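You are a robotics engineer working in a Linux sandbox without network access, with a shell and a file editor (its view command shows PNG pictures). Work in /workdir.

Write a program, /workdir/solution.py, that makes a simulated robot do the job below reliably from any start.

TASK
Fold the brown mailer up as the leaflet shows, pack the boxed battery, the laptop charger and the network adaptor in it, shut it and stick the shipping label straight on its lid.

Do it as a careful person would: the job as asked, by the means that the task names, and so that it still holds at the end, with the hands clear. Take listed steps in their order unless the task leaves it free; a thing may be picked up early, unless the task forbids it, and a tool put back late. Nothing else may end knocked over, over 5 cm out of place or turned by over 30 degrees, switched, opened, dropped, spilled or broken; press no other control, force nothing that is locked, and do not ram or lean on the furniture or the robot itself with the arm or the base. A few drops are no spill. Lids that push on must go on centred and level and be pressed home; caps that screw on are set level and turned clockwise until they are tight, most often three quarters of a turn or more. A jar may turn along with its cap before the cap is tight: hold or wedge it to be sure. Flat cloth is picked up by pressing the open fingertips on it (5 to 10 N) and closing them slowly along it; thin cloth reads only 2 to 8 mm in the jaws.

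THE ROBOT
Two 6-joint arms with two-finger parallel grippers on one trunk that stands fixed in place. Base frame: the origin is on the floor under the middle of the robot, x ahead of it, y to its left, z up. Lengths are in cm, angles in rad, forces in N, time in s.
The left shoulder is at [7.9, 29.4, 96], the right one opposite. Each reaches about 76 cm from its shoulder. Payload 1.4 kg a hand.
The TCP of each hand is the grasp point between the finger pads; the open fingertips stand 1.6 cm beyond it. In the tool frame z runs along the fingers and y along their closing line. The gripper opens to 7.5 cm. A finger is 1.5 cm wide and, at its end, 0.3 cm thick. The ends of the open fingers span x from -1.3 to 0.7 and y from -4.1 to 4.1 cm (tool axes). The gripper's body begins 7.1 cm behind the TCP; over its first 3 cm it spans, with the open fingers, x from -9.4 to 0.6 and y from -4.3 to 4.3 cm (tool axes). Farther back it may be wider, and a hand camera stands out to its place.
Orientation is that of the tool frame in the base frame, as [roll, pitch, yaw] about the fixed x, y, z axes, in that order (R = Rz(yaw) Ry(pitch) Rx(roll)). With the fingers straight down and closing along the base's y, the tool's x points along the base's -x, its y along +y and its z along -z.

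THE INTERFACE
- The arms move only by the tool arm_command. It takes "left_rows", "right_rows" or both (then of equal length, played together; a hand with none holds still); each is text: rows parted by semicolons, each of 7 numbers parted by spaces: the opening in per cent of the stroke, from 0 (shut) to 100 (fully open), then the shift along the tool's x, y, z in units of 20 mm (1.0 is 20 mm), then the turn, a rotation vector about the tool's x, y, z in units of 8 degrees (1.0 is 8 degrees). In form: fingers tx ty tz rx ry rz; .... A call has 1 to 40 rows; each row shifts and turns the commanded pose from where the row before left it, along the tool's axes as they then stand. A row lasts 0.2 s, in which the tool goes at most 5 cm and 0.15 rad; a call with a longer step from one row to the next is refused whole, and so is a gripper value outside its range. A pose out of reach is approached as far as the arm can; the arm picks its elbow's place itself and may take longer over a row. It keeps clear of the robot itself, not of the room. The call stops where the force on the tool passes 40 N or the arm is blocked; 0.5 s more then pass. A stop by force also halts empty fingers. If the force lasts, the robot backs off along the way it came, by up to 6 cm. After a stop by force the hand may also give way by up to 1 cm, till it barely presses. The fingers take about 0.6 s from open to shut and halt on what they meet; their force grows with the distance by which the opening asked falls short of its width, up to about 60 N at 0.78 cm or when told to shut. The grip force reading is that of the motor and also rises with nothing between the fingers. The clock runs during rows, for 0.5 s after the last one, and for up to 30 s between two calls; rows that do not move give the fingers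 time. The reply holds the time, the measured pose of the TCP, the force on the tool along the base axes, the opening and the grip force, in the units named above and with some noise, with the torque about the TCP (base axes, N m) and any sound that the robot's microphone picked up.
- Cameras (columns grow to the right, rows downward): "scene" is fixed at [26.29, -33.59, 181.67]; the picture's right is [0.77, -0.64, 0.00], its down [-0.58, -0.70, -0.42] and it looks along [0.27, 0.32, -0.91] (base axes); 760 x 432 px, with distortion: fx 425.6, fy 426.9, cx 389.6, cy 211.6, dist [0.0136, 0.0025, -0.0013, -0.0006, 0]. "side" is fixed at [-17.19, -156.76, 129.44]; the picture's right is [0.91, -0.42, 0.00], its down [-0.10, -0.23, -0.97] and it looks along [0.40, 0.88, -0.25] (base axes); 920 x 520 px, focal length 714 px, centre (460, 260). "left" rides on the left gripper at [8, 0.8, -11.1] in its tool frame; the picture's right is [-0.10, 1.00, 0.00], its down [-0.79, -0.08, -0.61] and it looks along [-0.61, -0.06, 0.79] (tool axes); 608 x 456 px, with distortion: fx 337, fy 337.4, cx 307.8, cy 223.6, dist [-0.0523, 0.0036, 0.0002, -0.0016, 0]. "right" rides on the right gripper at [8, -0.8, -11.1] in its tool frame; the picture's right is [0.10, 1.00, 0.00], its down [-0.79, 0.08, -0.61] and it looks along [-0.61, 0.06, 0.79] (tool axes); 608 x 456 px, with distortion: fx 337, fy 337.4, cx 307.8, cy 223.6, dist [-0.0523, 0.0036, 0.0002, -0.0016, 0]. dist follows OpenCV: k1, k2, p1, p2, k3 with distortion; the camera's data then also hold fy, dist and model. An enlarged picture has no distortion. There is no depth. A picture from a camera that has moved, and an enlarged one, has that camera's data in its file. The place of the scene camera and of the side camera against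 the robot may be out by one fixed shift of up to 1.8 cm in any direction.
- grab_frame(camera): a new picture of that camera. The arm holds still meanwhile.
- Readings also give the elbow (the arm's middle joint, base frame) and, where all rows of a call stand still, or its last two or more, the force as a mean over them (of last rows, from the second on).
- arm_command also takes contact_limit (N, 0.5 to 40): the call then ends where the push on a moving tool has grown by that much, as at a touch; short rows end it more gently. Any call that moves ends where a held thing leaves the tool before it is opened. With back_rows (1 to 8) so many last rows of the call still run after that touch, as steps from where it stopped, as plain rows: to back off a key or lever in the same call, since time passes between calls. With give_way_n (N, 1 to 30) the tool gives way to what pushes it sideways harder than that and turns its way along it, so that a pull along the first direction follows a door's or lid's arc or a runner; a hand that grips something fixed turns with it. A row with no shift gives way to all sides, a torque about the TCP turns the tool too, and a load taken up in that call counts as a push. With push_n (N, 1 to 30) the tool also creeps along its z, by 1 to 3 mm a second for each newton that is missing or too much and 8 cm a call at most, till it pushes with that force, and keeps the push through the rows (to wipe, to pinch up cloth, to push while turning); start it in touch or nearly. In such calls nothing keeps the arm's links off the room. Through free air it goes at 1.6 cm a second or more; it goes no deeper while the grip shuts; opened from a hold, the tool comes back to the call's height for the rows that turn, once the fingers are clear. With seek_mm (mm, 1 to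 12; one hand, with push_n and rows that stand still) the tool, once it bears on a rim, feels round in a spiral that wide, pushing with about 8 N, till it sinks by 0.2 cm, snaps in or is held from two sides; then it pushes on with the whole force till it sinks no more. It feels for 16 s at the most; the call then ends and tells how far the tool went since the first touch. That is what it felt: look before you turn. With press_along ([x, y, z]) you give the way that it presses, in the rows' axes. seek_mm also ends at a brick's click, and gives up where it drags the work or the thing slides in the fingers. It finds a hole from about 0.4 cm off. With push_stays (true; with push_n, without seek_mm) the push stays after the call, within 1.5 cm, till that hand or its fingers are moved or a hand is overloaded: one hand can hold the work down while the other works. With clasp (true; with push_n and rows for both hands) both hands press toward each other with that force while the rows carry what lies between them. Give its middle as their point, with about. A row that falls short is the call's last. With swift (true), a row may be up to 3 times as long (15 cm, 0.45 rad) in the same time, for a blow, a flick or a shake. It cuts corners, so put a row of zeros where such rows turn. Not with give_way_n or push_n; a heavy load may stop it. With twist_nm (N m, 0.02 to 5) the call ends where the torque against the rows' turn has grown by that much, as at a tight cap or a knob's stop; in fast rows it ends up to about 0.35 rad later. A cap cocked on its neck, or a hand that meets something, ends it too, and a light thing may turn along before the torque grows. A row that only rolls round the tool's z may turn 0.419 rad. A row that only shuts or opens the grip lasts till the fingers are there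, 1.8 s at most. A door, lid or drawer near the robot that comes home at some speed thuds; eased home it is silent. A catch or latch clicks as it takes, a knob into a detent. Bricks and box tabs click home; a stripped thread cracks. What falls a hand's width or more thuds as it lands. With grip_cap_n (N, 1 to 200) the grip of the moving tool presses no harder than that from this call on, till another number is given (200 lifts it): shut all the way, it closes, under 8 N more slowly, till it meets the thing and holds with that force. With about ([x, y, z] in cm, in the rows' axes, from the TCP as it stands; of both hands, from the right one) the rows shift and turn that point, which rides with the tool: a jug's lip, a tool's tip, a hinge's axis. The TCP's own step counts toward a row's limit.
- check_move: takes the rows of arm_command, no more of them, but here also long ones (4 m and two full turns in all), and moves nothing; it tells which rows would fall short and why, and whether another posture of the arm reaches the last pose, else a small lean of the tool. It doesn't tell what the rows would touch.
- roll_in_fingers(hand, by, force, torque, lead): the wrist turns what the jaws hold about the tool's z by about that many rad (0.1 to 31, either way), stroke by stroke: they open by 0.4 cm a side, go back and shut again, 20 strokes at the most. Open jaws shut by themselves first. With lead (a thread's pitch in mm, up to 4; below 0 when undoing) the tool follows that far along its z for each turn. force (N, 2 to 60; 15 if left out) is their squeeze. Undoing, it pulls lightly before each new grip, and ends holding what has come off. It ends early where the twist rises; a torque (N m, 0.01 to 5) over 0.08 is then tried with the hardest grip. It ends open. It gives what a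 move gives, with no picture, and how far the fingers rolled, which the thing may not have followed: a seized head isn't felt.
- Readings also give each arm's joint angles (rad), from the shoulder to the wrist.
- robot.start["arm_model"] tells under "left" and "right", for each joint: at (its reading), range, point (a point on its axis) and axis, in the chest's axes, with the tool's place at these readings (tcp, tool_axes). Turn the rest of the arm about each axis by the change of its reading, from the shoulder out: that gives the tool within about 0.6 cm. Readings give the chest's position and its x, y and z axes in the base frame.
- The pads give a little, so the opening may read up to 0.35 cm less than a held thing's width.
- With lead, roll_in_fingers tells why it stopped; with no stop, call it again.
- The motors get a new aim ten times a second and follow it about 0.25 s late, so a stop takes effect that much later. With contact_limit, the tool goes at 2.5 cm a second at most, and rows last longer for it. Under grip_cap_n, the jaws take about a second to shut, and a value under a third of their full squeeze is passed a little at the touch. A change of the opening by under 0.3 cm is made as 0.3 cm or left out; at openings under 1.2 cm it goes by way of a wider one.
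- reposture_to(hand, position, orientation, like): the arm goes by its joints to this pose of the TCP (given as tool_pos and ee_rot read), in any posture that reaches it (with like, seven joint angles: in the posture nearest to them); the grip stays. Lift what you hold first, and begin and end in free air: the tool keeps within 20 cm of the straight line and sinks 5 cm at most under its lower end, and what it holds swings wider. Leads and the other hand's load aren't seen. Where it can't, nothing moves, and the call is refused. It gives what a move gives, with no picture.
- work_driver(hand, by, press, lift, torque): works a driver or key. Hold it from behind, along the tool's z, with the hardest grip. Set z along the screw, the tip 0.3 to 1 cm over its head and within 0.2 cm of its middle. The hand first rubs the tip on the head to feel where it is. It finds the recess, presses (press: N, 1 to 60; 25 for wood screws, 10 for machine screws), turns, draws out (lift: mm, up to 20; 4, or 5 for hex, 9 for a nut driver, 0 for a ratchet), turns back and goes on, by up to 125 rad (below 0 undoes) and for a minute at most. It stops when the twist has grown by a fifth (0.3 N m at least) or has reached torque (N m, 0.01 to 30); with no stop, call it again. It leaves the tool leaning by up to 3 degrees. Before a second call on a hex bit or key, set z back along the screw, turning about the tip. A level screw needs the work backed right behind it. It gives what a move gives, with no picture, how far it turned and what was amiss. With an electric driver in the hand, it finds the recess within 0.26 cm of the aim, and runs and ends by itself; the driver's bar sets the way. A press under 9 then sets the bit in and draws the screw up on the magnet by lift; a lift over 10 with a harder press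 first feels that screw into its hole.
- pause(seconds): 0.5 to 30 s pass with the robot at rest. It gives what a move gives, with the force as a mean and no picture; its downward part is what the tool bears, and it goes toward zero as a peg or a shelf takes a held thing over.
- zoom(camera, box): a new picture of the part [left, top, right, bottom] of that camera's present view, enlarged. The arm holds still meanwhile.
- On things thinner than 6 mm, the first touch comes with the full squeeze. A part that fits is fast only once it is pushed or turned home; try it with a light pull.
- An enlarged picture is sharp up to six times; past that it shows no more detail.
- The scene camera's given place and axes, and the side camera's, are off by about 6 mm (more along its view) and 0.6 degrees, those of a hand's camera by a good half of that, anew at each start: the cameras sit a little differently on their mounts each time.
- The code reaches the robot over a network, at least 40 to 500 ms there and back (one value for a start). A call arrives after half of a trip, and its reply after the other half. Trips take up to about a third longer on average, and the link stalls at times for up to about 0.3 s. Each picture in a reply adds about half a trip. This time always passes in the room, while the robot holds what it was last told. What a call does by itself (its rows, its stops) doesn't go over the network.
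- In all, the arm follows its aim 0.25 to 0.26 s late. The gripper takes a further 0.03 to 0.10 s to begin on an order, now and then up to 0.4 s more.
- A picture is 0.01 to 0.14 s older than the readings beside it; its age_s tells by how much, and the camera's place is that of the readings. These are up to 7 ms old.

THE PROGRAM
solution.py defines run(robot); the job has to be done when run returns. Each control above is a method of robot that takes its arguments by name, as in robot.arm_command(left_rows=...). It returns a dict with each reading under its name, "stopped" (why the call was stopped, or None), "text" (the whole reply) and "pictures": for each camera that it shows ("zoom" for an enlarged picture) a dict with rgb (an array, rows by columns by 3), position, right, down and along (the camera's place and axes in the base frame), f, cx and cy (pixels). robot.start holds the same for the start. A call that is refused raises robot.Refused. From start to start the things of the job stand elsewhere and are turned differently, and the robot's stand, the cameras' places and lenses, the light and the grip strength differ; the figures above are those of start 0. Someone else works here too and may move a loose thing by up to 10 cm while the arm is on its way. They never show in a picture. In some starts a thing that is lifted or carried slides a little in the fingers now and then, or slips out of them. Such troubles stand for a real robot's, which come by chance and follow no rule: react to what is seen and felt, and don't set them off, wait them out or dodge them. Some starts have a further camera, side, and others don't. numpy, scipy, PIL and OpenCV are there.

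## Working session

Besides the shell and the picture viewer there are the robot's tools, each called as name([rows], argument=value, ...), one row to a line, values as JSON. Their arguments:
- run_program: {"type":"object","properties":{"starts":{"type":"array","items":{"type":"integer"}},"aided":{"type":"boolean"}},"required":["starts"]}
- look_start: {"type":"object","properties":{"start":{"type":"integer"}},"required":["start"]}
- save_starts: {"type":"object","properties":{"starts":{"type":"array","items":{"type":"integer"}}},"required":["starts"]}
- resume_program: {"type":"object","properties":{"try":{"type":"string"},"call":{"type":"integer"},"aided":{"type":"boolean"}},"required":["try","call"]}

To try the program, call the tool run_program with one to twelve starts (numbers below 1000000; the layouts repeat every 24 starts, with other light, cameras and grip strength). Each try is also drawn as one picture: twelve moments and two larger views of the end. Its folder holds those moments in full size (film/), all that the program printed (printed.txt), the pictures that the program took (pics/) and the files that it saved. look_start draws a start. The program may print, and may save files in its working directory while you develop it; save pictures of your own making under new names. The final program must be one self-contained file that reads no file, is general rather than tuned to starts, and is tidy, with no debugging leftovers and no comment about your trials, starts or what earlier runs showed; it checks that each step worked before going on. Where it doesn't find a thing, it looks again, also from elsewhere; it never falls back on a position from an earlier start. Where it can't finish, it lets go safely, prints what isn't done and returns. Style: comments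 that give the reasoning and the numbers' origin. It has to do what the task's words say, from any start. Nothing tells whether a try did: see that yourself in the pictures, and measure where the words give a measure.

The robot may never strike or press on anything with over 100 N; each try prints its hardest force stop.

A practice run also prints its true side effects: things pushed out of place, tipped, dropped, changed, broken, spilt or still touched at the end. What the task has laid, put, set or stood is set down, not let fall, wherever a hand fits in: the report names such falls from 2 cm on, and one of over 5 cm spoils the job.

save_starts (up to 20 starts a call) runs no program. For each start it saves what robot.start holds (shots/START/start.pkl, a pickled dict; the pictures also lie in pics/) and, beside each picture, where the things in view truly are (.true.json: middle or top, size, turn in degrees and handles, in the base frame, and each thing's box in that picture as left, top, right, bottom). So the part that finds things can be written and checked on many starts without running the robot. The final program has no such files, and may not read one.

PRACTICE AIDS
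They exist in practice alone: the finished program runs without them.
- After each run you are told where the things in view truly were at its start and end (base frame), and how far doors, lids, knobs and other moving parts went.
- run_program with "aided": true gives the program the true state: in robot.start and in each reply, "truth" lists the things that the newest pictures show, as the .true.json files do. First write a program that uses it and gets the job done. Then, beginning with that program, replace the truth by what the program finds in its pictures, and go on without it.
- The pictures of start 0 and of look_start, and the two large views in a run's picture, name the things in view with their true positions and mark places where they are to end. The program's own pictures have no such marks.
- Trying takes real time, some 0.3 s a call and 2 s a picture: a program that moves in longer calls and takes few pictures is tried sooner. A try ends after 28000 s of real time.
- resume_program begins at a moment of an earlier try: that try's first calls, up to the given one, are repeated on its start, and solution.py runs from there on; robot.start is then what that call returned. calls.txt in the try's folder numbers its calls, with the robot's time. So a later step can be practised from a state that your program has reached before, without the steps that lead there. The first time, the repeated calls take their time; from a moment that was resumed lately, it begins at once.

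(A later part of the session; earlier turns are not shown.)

```bash
cd /workdir; cat src/45_survey* src/50_hand* src/60_fold*
```

```text
# ---------------------------------------------------------------------------
# Finding the things, and calibrating the cameras and arms on the flat blank
# ---------------------------------------------------------------------------
TABLE_MIDDLE = (50.0, 0.0)
ITEM_STUFF = {"battery": "battery", "charger": "dark", "adaptor": "white"}


def corners_of(parts):
    return np.vstack([apply(T, slab.corners) for slab, T in parts])


def blank_parts(x):
    return mailer_parts(flat_pose(*x, TABLE_Z), {})


def level(T):
    return np.array([T[0, 3], T[1, 3], yaw_of(T)])


def cover(view, parts):
    """Leave out of a picture what is explained already."""
    for slab, T in parts:
        hull = cv2.convexHull(np.int32(np.clip(view.project(apply(T, slab.corners)), -4000, 4000)))
        for stuff in ("white", "battery", "dark"):
            cv2.fillConvexPoly(view.maps[stuff], hull, -1)
            cv2.polylines(view.maps[stuff], [hull], True, -1, math.ceil(view.scale(T[:3, 3])))


def patches(mask, least):
    """Row and column of each pixel in the patches that have so many pixels or more."""
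    _, labels, stats, _ = cv2.connectedComponentsWithStats(np.uint8(mask))
    return np.argwhere(mask & (stats[:, cv2.CC_STAT_AREA] >= least)[labels])


def find_table(cell, view):
    blue = cv2.morphologyEx(np.uint8(view.plan("table", TABLE_Z, TABLE_MIDDLE, 75, 3) > 0), cv2.MORPH_OPEN, np.ones((5, 5)))
    points = patches(blue > 0, 1500) / 3 - 75 + TABLE_MIDDLE
    if not len(points):
        raise Trouble("the table is not in view")
    (x0, y0), (x1, y1) = np.percentile(points, (0.3, 99.7), axis=0)
    cell.table = (x0, x1, y0, y1)
    # The standing leaflet is the one large white patch; all that it hides counts as taken.
    x, y = np.mgrid[-150:151, -150:151] / 2 + np.reshape(TABLE_MIDDLE, (2, 1, 1))
    white = (view.plan("white", TABLE_Z, TABLE_MIDDLE, 75, 2) > 0) & (x > x0 + 15) & (x < x1) & (y > y0 + 3) & (y < y1 - 3)
    white = cv2.morphologyEx(np.uint8(white), cv2.MORPH_CLOSE, np.ones((2, 2)))
    points = patches(white > 0, 700) / 2 - 75 + TABLE_MIDDLE
    cell.leaflet = []
    if len(points):
        hull = cv2.convexHull(np.float32(points))
        outline = next(o for o in (cv2.approxPolyDP(hull, e, True) for e in (0.7, 1.5, 3, 9)) if len(o) <= 12)
        cell.leaflet = [(Slab(outline[:, 0], 30), pose(p=UP * (TABLE_Z + 15)))]


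def find_blank(view):
    pattern = [("card", [slab.outline for slab in SLABS.values()])]
    x, _ = search(view, pattern, TABLE_Z, TABLE_MIDDLE, 40, np.radians(np.arange(0, 360, 4)), 1.5)
    x, _ = fit_outline([view], blank_parts, "card", x, (2, 2, 0.1), (2.5, 1.2, 0.6))
    return flat_pose(*x, TABLE_Z) if view.agreement(blank_parts(x), "card", 0.6)[0] > 70 else None


def find_label(view, centre=TABLE_MIDDLE, half=55):
    """The white square that juts out from the dark feeder."""
    beside = [np.array([(s * 4.2, -1), (s * 6, -1), (s * 6, 10.4), (s * 4.2, 10.4)]) for s in (1, -1)]
    behind = np.array([(-6, 4.2), (6, 4.2), (6, 10.4), (-6, 10.4)])
    x, score = search(view, [("white", [LABEL.outline]), ("dark", beside + [behind])], LABEL_Z, centre, half,
                      np.radians(np.arange(0, 360, 6)), 2)

    def model(y):
        return [(LABEL, flat_pose(*y, LABEL_Z))]

    x, _ = fit_outline([view], model, "white", x, (1, 1, 0.1), (0.9, 0.5, 0.4))
    return flat_pose(*x, LABEL_Z) if score > 0.3 and view.agreement(model(x), "white", 0.35)[0] > 18 else None


def find_item(view, name, centre=TABLE_MIDDLE, half=55, z=TABLE_Z):
    stuff, slab = ITEM_STUFF[name], ITEM_SLABS[name]
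    x, score = search(view, [(stuff, [slab.outline])], z + ITEM_SIZES[name][2] * 0.7, centre, half,
                      np.radians(np.arange(0, 180, 6)), 3)

    def model(y):
        return item_parts(name, flat_pose(*y, z))

    x, _ = fit_outline([view], model, stuff, x, (1, 1, 0.15), (1.0, 0.6, 0.5))
    good, share = view.agreement(model(x), stuff, 0.4)
    return flat_pose(*x, z) if score > 0.45 and share > 0.45 and good > len(slab.rim) * 0.4 else None


def survey(cell, view, names):
    """Note where a picture of the whole table shows the label and the named items."""
    x0, x1, y0, y1 = cell.table
    top = view.project([(x0, y0, TABLE_Z), (x1, y0, TABLE_Z), (x1, y1, TABLE_Z), (x0, y1, TABLE_Z)])
    if cell.label is None:
        cell.label = find_label(view)
    if cell.label is None:
        return
    off_table = cv2.fillConvexPoly(np.ones_like(view.clear), np.int32(top), 0) > 0
    for stuff in ITEM_STUFF.values():
        view.maps[stuff][off_table] = -1
    cover(view, [(Slab(slab.outline, 0.1), pose(p=UP * TABLE_Z)) for slab, _ in cell.leaflet])
    cover(view, feeder_parts(cell.label))
    for name in ITEM_SIZES:
        # A half hidden battery would pass for the adaptor.
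        T = find_item(view, name) if name in names and (name != "adaptor" or "battery" in cell.items) else None
        if T is not None:
            cell.items[name] = T
        if name in cell.items:
            cover(view, item_parts(name, cell.items[name]))


def stand_aside(cell, y):
    for side in sorted(SIDES, key=lambda s: -abs(cell.arms.aim[s][1, 3])):
        cell.go(side, home_pose(side, y), speed=25)


def look_round(cell):
    """Find everything, moving the arms about until they hide nothing."""
    cell.B, cell.items, cell.label = None, {}, None
    for y in (36, 18, 50, 27):
        stand_aside(cell, y)
        view = cell.look_down()
        if cell.B is None:
            find_table(cell, view)
            cell.B = find_blank(view)
        survey(cell, view, set(ITEM_SIZES) - set(cell.items))
        if cell.B is not None and cell.label is not None and len(cell.items) == len(ITEM_SIZES):
            return
    missing = ["blank"] * (cell.B is None) + ["label"] * (cell.label is None) + [n for n in ITEM_SIZES if n not in cell.items]
    raise Trouble("not found: " + ", ".join(missing))


def calibration_poses(cell, side, count):
    """Hand poses that look at the blank from near by and differ in every joint as much as they can."""
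    gap, found, rng = cell.clearance(side, 0), [], cell.rng
    for _ in range(4000):
        turn = rng.uniform(-2.2, 2.2)
        R = frame([rng.uniform(-0.7, 1.0), rng.uniform(-1.0, 1.0), -1], [-math.cos(turn), -math.sin(turn), 0])
        sight = R @ unit([-0.45, 0, 0.89])  # the middle of what the fingers leave free of the picture
        target = apply(cell.B, (rng.uniform(-8, 8), rng.uniform(0, 12), 0))
        T = pose(R, target - sight * rng.uniform(26, 40) - R @ (8, 0, -11.1))
        q, room = solve_arm(side, T)
        if sight[2] < -0.65 and room > 0.2 and gap(q) > 6:
            found.append(q)
        if len(found) == 120:
            break
    if len(found) < count:
        raise Trouble("the %s hand can't look at the blank" % side)
    chosen = [found[0]]
    while len(chosen) < count:
        chosen.append(found[cdist(found, chosen).min(1).argmax()])
    tour = [solve_arm(side, cell.arms.aim[side])[0]]
    while chosen:
        tour.append(chosen.pop(cdist([tour[-1]], chosen, "chebyshev").argmin()))
    return [chain(side, q)[-1] for q in tour[1:]]


def sight_blank(view, B):
    """The blank's outline in a picture whose camera may be several degrees off; None if it doesn't show well."""
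    def model(x):
        return mailer_parts(shifted(about(view.T[:3, 3], x[:3]), x[3:]) @ B, {})

    x, _ = fit_outline([view], model, "card", np.zeros(6), [rad(4)] * 3 + [1.5] * 3, (5, 4, 3, 2, 1, 0.5, 0.3))
    good, share = view.agreement(model(x), "card")
    return view.sightings(model(x), "card", 0.25) if good > 45 and share > 0.4 else None


def calibrate(cell):
    """The blank is a large flat target of known shape that all three cameras see. Fitting every picture of it
    at once ties both arms and the scene camera to each other and to the table top."""
    def from_above():
        view = cell.look_down(corners_of(mailer_parts(cell.B, {})))
        return "scene", view, sight_blank(view, cell.B)

    shots = [from_above()]
    for side in SIDES:
        for T in calibration_poses(cell, side, 8):
            cell.go(side, T, 0, margin=4, speed=25)
            view = cell.look_from(side)
            shots.append((side, view, sight_blank(view, cell.B)))
        cell.go_home(side)
    shots.append(from_above())
    shots = [shot for shot in shots if shot[2] is not None]
    taken = [shot[0] for shot in shots]
    if taken.count("scene") < 2 or min(map(taken.count, SIDES)) < 5:
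        raise Trouble("the blank did not show well enough to calibrate")

    def residuals(x):
        parts, cal = blank_parts(x[:3]), {"left": Calibration("left", x[9:26]), "right": Calibration("right", x[26:])}
        return np.concatenate([view.misfit(seen, parts, cell.overhead_pose(view.given, x[3:9]) if camera == "scene"
                                           else cal[camera].camera_pose(view.reading, view.given))
                               for camera, view, seen in shots])

    x = prior = np.concatenate([level(cell.B), np.zeros(40)])
    sigma = np.concatenate([(5, 5, 0.2), [rad(0.5)] * 3, [0.9] * 3, Calibration.SPREAD, Calibration.SPREAD])
    for scale in (3, 0.5, 0.15, 0.08):
        x, _ = adjust(residuals, x, prior, sigma, scale, 2)
    # If someone has moved the blank meanwhile, no one place of it fits all the pictures.
    errors = np.split(abs(residuals(x)), np.cumsum([len(seen[0]) for _, _, seen in shots])[:-1])
    if max(map(np.median, errors)) > 0.25:
        raise Trouble("the pictures of the blank don't agree")
    cell.B, cell.overhead_error = flat_pose(*x[:3], TABLE_Z), x[3:9]
    cell.arms.calibrate("left", Calibration("left", x[9:26]))
    cell.arms.calibrate("right", Calibration("right", x[26:]))
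    return errors


# ---------------------------------------------------------------------------
# Working at the mailer. It is symmetric, so every move is written for the
# right hand in the mailer's frame and is mirrored for the left one. The leans
# come from a search for the most room between hand, panels and joint limits.
# ---------------------------------------------------------------------------
MIRROR, FLIP = np.diag([-1.0, 1, 1, 1]), np.diag([1.0, -1, 1, 1])
X, Y = np.eye(3)[:2]


def axes(tx, ty, az):
    """A lean: the fingers point down, swung tx degrees toward +X and ty toward +Y;
    the camera stands toward the front (az = 0), the right (90) or the left (-90)."""
    return rot([rad(ty), -rad(tx), 0]) @ frame(-UP, [math.sin(rad(az)), -math.cos(rad(az)), 0])


def tool(point, lean, tip=TIP):
    """The tool's pose that brings a point of it, by default the fingertips, to a point."""
    R = axes(*lean) if np.ndim(lean) == 1 else lean
    return pose(R, point - R @ tip)


def one_finger(point, lean, opening, toward):
    """The same for the pad of the finger that stands toward a direction."""
    return tool(point, lean, TIP + Y * opening * STROKE / 2 * np.sign(axes(*lean)[:, 1] @ toward))


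def on_panel(name, point, angles):
    return apply(panel_frames(angles)[name], point)


def mirror(side, T):
    return T if side == "right" else MIRROR @ T @ FLIP


class Hand:
    def __init__(self, cell, side):
        self.cell, self.arms, self.side = cell, cell.arms, side

    @property
    def other(self):
        return Hand(self.cell, OTHER[self.side])

    @property
    def aim(self):
        return mirror(self.side, inv(self.cell.B) @ self.arms.aim[self.side])

    @property
    def at(self):
        return mirror(self.side, inv(self.cell.B) @ self.arms.at(self.side))

    def lag(self, tip=TIP):
        return apply(self.aim, tip) - apply(self.at, tip)

    def own(self, part):
        return self.side + " " + part

    def placed(self, waypoint):
        if not isinstance(waypoint, tuple):
            return self.cell.B @ mirror(self.side, waypoint)
        T, push, *opening = waypoint
        if push is not None:
            push = np.reshape(push, (-1, 3))
            push = push * (1 if self.side == "right" else np.array([[-1, 1, 1], [1, -1, -1]])[:len(push)])
            push = (push @ self.cell.B[:3, :3].T).ravel()
        return (self.placed(T), push, *opening)

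    def move(self, waypoints, speed=15, opening=None, **options):
        self.arms.move(self.side, [self.placed(w) for w in waypoints], speed, opening, **options)

    def go(self, T, opening, **options):
        self.cell.go(self.side, self.placed(T), opening, **options)

    def set_opening(self, opening, rows=3, **options):
        self.arms.set_opening(self.side, opening, rows, **options)

    def draw_off(self, step, speed=12):
        """Take the push off, then step away."""
        self.move([self.aim, shifted(self.aim, step)], speed)

    def leave(self, step):
        self.draw_off(step)
        self.cell.go_home(self.side)

    def press(self, T, force, opening=0, above=4):
        """Hold the card down on the table with the fingertips."""
        self.go(shifted(T, UP * above), opening, margin=1.5)
        self.move([shifted(T, UP * 1.2), T, (T, -force * UP)], 6)


class Fold:
    """Turning a crease with fingertips that bear on one point of a panel beyond it. The moment (N cm) is what
    the crease resists with at a right angle. Card springs back to about 0.57 of the angle it was bent to."""

    def __init__(self, crease, panel, point, leans, moment, rest=(), tip=TIP):
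        self.crease, self.panel, self.point, self.leans, self.tip = crease, panel, point, leans, tip
        self.rest = dict(rest)
        _, pivot, axis, _ = PANELS[crease]
        self.force = moment / abs(np.cross([*axis, 0], np.subtract(point, [*pivot, 0]))[2])

    def frame(self, angle):
        return panel_frames({**self.rest, self.crease: angle})[self.panel]

    def pose(self, angle):
        point = apply(self.frame(angle), self.point)
        point[2] = max(point[2], 0.25)
        return tool(point, between(angle, list(self.leans), list(self.leans.values())), self.tip)

    def at(self, angle, effort):
        return self.pose(angle), self.frame(angle)[:3, 2] * self.force * effort

    def sweep(self, *marks):
        """Waypoints every 6 degrees through marks of (angle, share of the moment)."""
        return [self.at(*mark) for a, b in zip(marks, marks[1:])
                for mark in np.linspace(a, b, int(abs(b[0] - a[0]) / 6) + 2)]

    def lead(self, hand, first, last, efforts, most=14):
        """A sweep in stages, each of which adds to the push what the hand lagged behind in the one before."""
        extra = np.zeros(3)

        def pushed(angle):
            T, push = self.at(angle, np.interp(angle, *efforts))
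            push = push + self.frame(angle)[:3, :3] @ extra
            return T, push * min(1, most / np.linalg.norm(push))

        stages = np.linspace(first, last, math.ceil(abs(last - first) / 15) + 1)
        for a, b in zip(stages, stages[1:]):
            for attempt in range(3):
                hand.move([pushed(c) for c in (np.linspace(a, b, 4)[1:] if attempt == 0 else [b])], 8)
                lag = hand.lag(self.tip) @ self.frame(b)[:3, :3]
                extra += 2 * (lag - np.clip(lag, -0.15, 0.15))
                if np.linalg.norm(lag) < 0.6:
                    break


def until(cell, what, done, attempt, look, tries=3):
    """Do a step, look at what came of it, and do it again if need be."""
    for count in range(tries):
        try:
            attempt(count)
        except Trouble as trouble:
            note("again", what, trouble)
            cell.back_off()
        look()
        if done():
            return
    raise Trouble("could not " + what)


def fold_until(cell, what, least, attempt, tries=3):
    """The same for a step that has to leave some creases at no less than some angles."""
    until(cell, what, lambda: all(cell.angles[name] >= angle for name, angle in least.items()),
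          attempt, lambda: inspect(cell, least), tries)


# ---------------------------------------------------------------------------
# Leaflet step 2: the front and back walls
# ---------------------------------------------------------------------------
HOLD_BACK_WALL = tool((2, 8, 0.3), (-35, 10, 10))
HOLD_MIDDLE = tool((1, 0, 0.3), (-11, 3, 17))
HOLD_END = tool((7, 0.5, 0.3), (-35, 8, 80))
HOLD_INNER_WALL = tool((20.5, 0, 0.3), (-40, 0, 90))
FRONT_LEANS = {0: (-16, 35, 90), 90: (-22, 40, 90)}
FRONT_UP = Fold("front", "front", (5, -10.5, -0.5), FRONT_LEANS, 26)
FRONT_OVER = Fold("front", "front", (-4, -10.9, -0.5), FRONT_LEANS, 24)
# The back wall is raised by the flap's edge, with the side of a finger 2.8 cm above its tip.
BACK_UP = Fold("back", "flap", (8.7, 24.5, -0.9), {12: (-42, 34, -15), 60: (-62, 22, -15), 100: (-55, 5, -15)},
               28, tip=np.array([0.3, 0, -1.2]))


def at_front_edge(angle, radius=17.02):
    """An open finger's pad against the front edge, which swings about the back crease."""
    return one_finger((4, 4.9 - radius * math.cos(rad(angle)), radius * math.sin(rad(angle)) + 0.05), (0, 8, 90), 40, -Y)


def crack(hand):
    """No finger gets under flat card, but a rubber pad pressed against its edge lifts it by friction.
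    That bends the back crease, after which the front edge stays clear of the table."""
    def push(angle):
        return rot(-X * rad(angle)) @ (0, 6, 2)

    before = at_front_edge(0, 17.9)
    for _ in range(3):
        hand.go(shifted(before, UP * 3), 40, margin=1.5)
        hand.move([before, (before, -2.5 * UP), (at_front_edge(0), (0, 7, -2.5))], 3)
        say(hand, "edge")
        hand.move([(at_front_edge(a), push(a)) for a in range(3, 46, 3)], 8)
        say(hand, "45")
        # If the edge has slipped off the pad, nothing stands against the push.
        held = np.linalg.norm(hand.lag()) < 1.5
        hand.move([at_front_edge(45), at_front_edge(25, 19), at_front_edge(12, 20)], 8)
        if held:
            return


def raise_front(cell, hand, count):
    holder = hand.other
    holder.press(HOLD_BACK_WALL, 20)
    crack(hand)
    before = tool((5, -13.8, 0.5), FRONT_LEANS[0])
    hand.move([shifted(before, UP * 2.5), before], 8, 0)
    hand.move([shifted(before, Y * 3.2)], 4)
    holder.draw_off(UP * 4)
    holder.move([shifted(HOLD_MIDDLE, UP * 5), shifted(HOLD_MIDDLE, UP * 1.5)])
    holder.move([HOLD_MIDDLE, (HOLD_MIDDLE, -20 * UP)], 4)
    say(hand, "under")
    hand.move(FRONT_UP.sweep((5, 0.5), (30, 1.2), (60, 1)), 5)
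    FRONT_UP.lead(hand, 60, 90, ([0], [1]))
    say(hand, "apex")
    hand.move(FRONT_UP.sweep((90, 1), (35, 0)), 10)
    cell.angles.update(front=45, back=12)
    hand.leave((2, -3, 3))
    holder.draw_off(UP * 3)
    holder.press(HOLD_END, 20, above=3)


def raise_back(cell, hand, count):
    hand.other.press(HOLD_END, 20, above=3) if hand.other.aim[2, 3] > 6 else None
    first = BACK_UP.pose(9)
    hand.go(shifted(first, (5, 0, 3)), 0)
    hand.move([shifted(first, X * 5), first], 5)
    hand.move(BACK_UP.sweep((9, 0), (30, 1), (70, 1)), 11)
    say(hand, "apex", BACK_UP.tip)
    hand.move(BACK_UP.sweep((70, 1), (33, 0)))
    cell.angles["back"] = 36
    hand.leave(X * 7)
    hand.other.draw_off((3, 0, 3))
    hand.other.press(HOLD_INNER_WALL, 25, 100, 3)


def behind_lid(back, lid, panel, point, lean, moment, drag=0.0):
    F = panel_frames({"back": back, "lid": lid})[panel]
    return tool(apply(F, (*point, -0.5)), lean), (F[:3, 2] - drag * F[:3, 1]) * moment / (point[1] - 4.9)


# Past upright the lid would take the bend in place of the back crease, so the finger slides down to the wall.
BACK_OVER = [behind_lid(*row) for row in (
    (104, 10, "flap", (6.5, 23.5), (-42, -8, -15), 30), (112, 8, "lid", (6, 19.5), (-37, -12, -15), 30, 0.4),
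    (122, 4, "lid", (5, 15), (-33, -12, -15), 30, 0.4), (131, 0, "back", (3, 11.6), (-28, -12, -15), 30, 0.4),
    (138, 0, "back", (3, 11.4), (-28, -8, -15), 50), (144, 0, "back", (3, 11.4), (-28, -4, -15), 90))]
BACK_EASED = [behind_lid(*row) for row in (
    (130, 0, "back", (3, 11.4), (-28, -8, -15), 20), (112, 0, "lid", (5, 15), (-33, -12, -15), 10),
    (95, 0, "flap", (6.5, 23.5), (-42, -8, -15), 3), (70, 0, "flap", (8, 23.5), (-55, 0, -15), 0))]


def get_behind_lid(cell, hand):
    """Come in from the side, behind the leaning lid; gives the angle at which the finger then stands."""
    angle = min(cell.angles["back"] + cell.angles["lid"] * 0.6 - 10, 70)
    hand.go(shifted(BACK_UP.pose(angle), X * 7), 0)
    hand.move([BACK_UP.pose(angle)], 10)
    return angle


def hold_inner_wall(holder):
    if np.linalg.norm(holder.aim - HOLD_INNER_WALL) > 3:
        holder.press(HOLD_INNER_WALL, 25, 100)


def overbend_back(cell, hand, count):
    hold_inner_wall(hand.other)
    angle = get_behind_lid(cell, hand)
    hand.move(BACK_UP.sweep((angle, 0), (90, 1), (105, 1)))
    hand.move(BACK_OVER, 8)
    cell.arms.wait(4)  # a crease goes on yielding for some seconds
    say(hand, "apex")
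    hand.move(BACK_EASED, 12)
    cell.angles.update(back=80, lid=2)
    hand.leave(X * 10)


def overbend_front(cell, hand, count):
    hold_inner_wall(hand.other)
    angle = max(cell.angles["front"] - 25, 10)
    hand.go(shifted(FRONT_OVER.pose(angle), (0, -2.5, 1)), 0, margin=1.5)
    hand.move(FRONT_OVER.sweep((angle, 0), (90, 1), (133, 1.3)), 12)
    hand.move(FRONT_OVER.sweep((133, 1.3), (143, 3.3)), 8)
    cell.arms.wait(4)
    say(hand, "apex")
    hand.move(FRONT_OVER.sweep((143, 2), (70, 0)))
    cell.angles["front"] = 82
    hand.leave((0, -2, 5))


def fold_walls(cell):
    hand = Hand(cell, "left")
    fold_until(cell, "raise the front wall", dict(front=28, back=4), lambda n: raise_front(cell, hand, n))
    fold_until(cell, "raise the back wall", dict(back=24), lambda n: raise_back(cell, hand, n))
    fold_until(cell, "set the back wall", dict(back=66, lid=-20), lambda n: overbend_back(cell, hand, n))
    fold_until(cell, "set the front wall", dict(front=70), lambda n: overbend_front(cell, hand, n))
    hand.other.leave(UP * 4)


# ---------------------------------------------------------------------------
# Leaflet steps 3 to 5: ears, outer walls, inner walls. One hand holds the
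# mailer by its front wall, which also keeps that wall upright.
# ---------------------------------------------------------------------------
def on_front_wall(angle):
    return tool(on_panel("front", (6, -9.1, 0), {"front": angle}), rot(X * rad(90 - angle)) @ axes(-20, 0, 90))


def pinch(hand, force=15):
    cell = hand.cell
    if cell.pinching == hand.side:
        return
    unpinch(cell)
    T = on_front_wall(cell.angles["front"])
    hand.go(shifted(T, (1, -0.5, 6)), 55, margin=1.5)
    hand.move([T], 10)
    hand.set_opening(0, 4, grip_cap_n=200)
    cell.pinching = hand.side
    if not 0.1 < cell.arms.width(hand.side) < 0.5:
        raise Trouble("the front wall is not between the fingers")
    hand.move([(on_front_wall(88), -force * UP)])
    cell.angles["front"] = 88


def unpinch(cell):
    if cell.pinching:
        hand, cell.pinching = Hand(cell, cell.pinching), None
        hand.move([hand.aim])
        hand.set_opening(45)
        hand.leave((1, -0.5, 6))
        inspect(cell, ["front"])


def ear_fold(wall, angles):
    y, lean = (-6.8, (-58, 15, -10)) if wall == "front" else (6.8, (-55, 35, -30))
    return Fold("right %s ear" % wall, "right %s ear" % wall, (13.1, y, -0.6), {0: lean}, 9,
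                {name: angles[name] for name in ("front", "back")})


def fold_ear(cell, hand, wall, count):
    pinch(hand.other)
    name = hand.own(wall + " ear")
    fold, first = ear_fold(wall, cell.angles), min(cell.angles[name] - 25, 45)
    hand.go(shifted(fold.pose(first), (3, 0, 1)), 0, margin=1.5)
    hand.move(fold.sweep((first, 0), (first + 45, 1), (90, 1)), 6)
    # The back wall is not held, and leans back under the push.
    fold.rest["back"] = min(fold.rest["back"], 70)
    hand.move(fold.sweep((90, 1), (138, 1 + 0.5 * count)), 6)
    cell.arms.wait(3)
    say(hand, "apex")
    hand.move(fold.sweep((138, 1), (65, 0)), 10)
    cell.angles[name] = 78
    hand.draw_off((6, 0, 3))


def fold_ears(cell, hand):
    least = {hand.own(wall + " ear"): 60 for wall in ("front", "back")}

    def attempt(count):
        for wall in ("front", "back"):
            if cell.angles[hand.own(wall + " ear")] < 60:
                fold_ear(cell, hand, wall, count)
        cell.go_home(hand.side)

    fold_until(cell, "fold in the %s ears" % hand.side, least, attempt)


def behind_end_wall(outer, roll, y, lean=(-52, 20, -8), force=0.0, opening=0):
    """The outer finger on the outside of the inner wall, near its end; roll is the bend of the two top creases."""
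    F = panel_frames({"right outer": outer, "right top": roll / 2, "right inner": roll / 2})["right inner"]
    point = apply(F, (np.interp(roll, (10, 60), (23.3, 22.6)), y, -0.5))
    point[2] = max(point[2], 0.5)
    return one_finger(point, lean, opening, X), F[:3, 2] * force, opening


def raise_end_wall(cell, hand, count):
    """The holding hand lifts the whole mailer a little, so that a finger gets under the flat wall."""
    holder, under = hand.other, behind_end_wall(0, 0, -2)[0]
    pinch(holder)
    hand.go(shifted(under, (5, 0, 3)), 0, margin=1.5)
    hand.move([shifted(under, X * 5)], 8)
    held = holder.aim
    holder.move([held, shifted(held, UP * (3.8 + count))], 6)
    hand.move([under], 10)
    holder.move([held, (held, -15 * UP)], 5)
    say(hand, "under")
    hand.move([behind_end_wall(a, 0, -2, force=1.3) for a in range(5, 96, 10)], 8)
    cell.arms.wait(2)
    say(hand, "apex")
    hand.move([behind_end_wall(a, 0, -2) for a in range(85, 24, -10)])
    cell.angles[hand.own("outer")] = 36
    hand.leave((4, 0, 1))


def straighten_back(cell, hand, count):
    pinch(hand.other)
    angle = get_behind_lid(cell, hand)
    hand.move(BACK_UP.sweep((angle, 0), (96 + 8 * count, 0.6)))
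    say(hand, "apex", BACK_UP.tip)
    hand.move(BACK_UP.sweep((96, 0.5), (72, 0)))
    cell.angles["back"] = 80
    hand.leave(X * 10)


def astride_end_wall(angle, reach, push=(0, 0, 0), opening=None, tx=0):
    """One finger outside the upright outer wall, the other on the inner wall, which hangs from its top
    at an angle below level, at some reach from there."""
    x, _, z = np.array([9.63, 0, 7.45]) + rot(-Y * rad(angle)) @ (-reach, 0, 0.15)
    opening = opening or (10.47 - x) / STROKE
    return one_finger((x, 2.5, z), (tx, 40, 0), opening, -X), push, opening


def roll_end_wall(cell, hand, count):
    pinch(hand.other)
    first = max(cell.angles[hand.own("outer")] - 18, 8)
    start = behind_end_wall(first, 0, 0.8, (-52, 28, -8))[0]
    hand.go(shifted(start, (5, 0, 1)), 0, margin=1.5)
    hand.move([start] + [behind_end_wall(a, 0, 0.8, (-52, 28, -8)) for a in np.linspace(first, max(first, 40), 4)]
              + [behind_end_wall(a, 5, 0.8, (-52, 23.5 + a / 10, -8), 1.3) for a in range(55, 96, 10)], 10)
    # The fingers open as they roll the inner wall over, so that one of them stays outside the outer wall.
    hand.move([behind_end_wall(90, roll, np.interp(roll, (10, 90), (0.8, 2)),
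                               between(roll, (10, 90), [(-52, 33, -8), (-20, 38, 0)]), 2.5, min(100, (roll - 10) * 2.5))
               for roll in range(10, 101, 10)], 6)
    hand.move([astride_end_wall(*row) for row in (
        (15, 4.5, (0, 0, -3), 80, -10), (25, 4.4, (-1, 0, -4), 67), (45, 4.6, (-2, 0, -4)),
        (58, 5, (-2, 0, -3)), (70, 5, (-1, 0, -2)), (80, 4.9), (90, 4.9))], 3)
    hand.set_opening(0, 4)
    shut = cell.arms.width(hand.side)
    say(hand, "shut")
    # The tab drops into its slot once the wall's top is pressed down (by the palm) and the walls are squeezed.
    T = astride_end_wall(90, 5.2)[0]
    hand.move([T] * 3, opening=22)
    cell.arms.clicked, snug = False, (shut + 0.06) / STROKE
    for force, opening in ((5, 22), (5, snug), (28, snug), (28, 22), (28, shut / STROKE), (28, 22), (32, snug), (32, snug - 2)):
        hand.move([(T, wrench(T, -force * UP, np.array([0.3, 0, -7.0])))] * 2, opening=opening)
        if cell.arms.clicked:
            break
    say(hand, "locked %s" % force)
    hand.set_opening(22)
    hand.move([T])
    hand.set_opening(40, 2)
    cell.angles.update({hand.own(part): 90 for part in ("outer", "top", "inner", "front ear", "back ear")}, back=87)
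    hand.leave(T[:3, 2] * -9)


def raise_end(cell, hand):
    fold_until(cell, "raise the %s wall" % hand.side, {hand.own("outer"): 18}, lambda n: raise_end_wall(cell, hand, n))


def roll_end(cell, hand):
    if cell.angles["back"] < 76:
        fold_until(cell, "straighten the back wall", dict(back=72), lambda n: straighten_back(cell, hand, n))
    fold_until(cell, "lock the %s wall" % hand.side, {hand.own("outer"): 84, hand.own("inner"): 70},
               lambda n: roll_end_wall(cell, hand, n))
```

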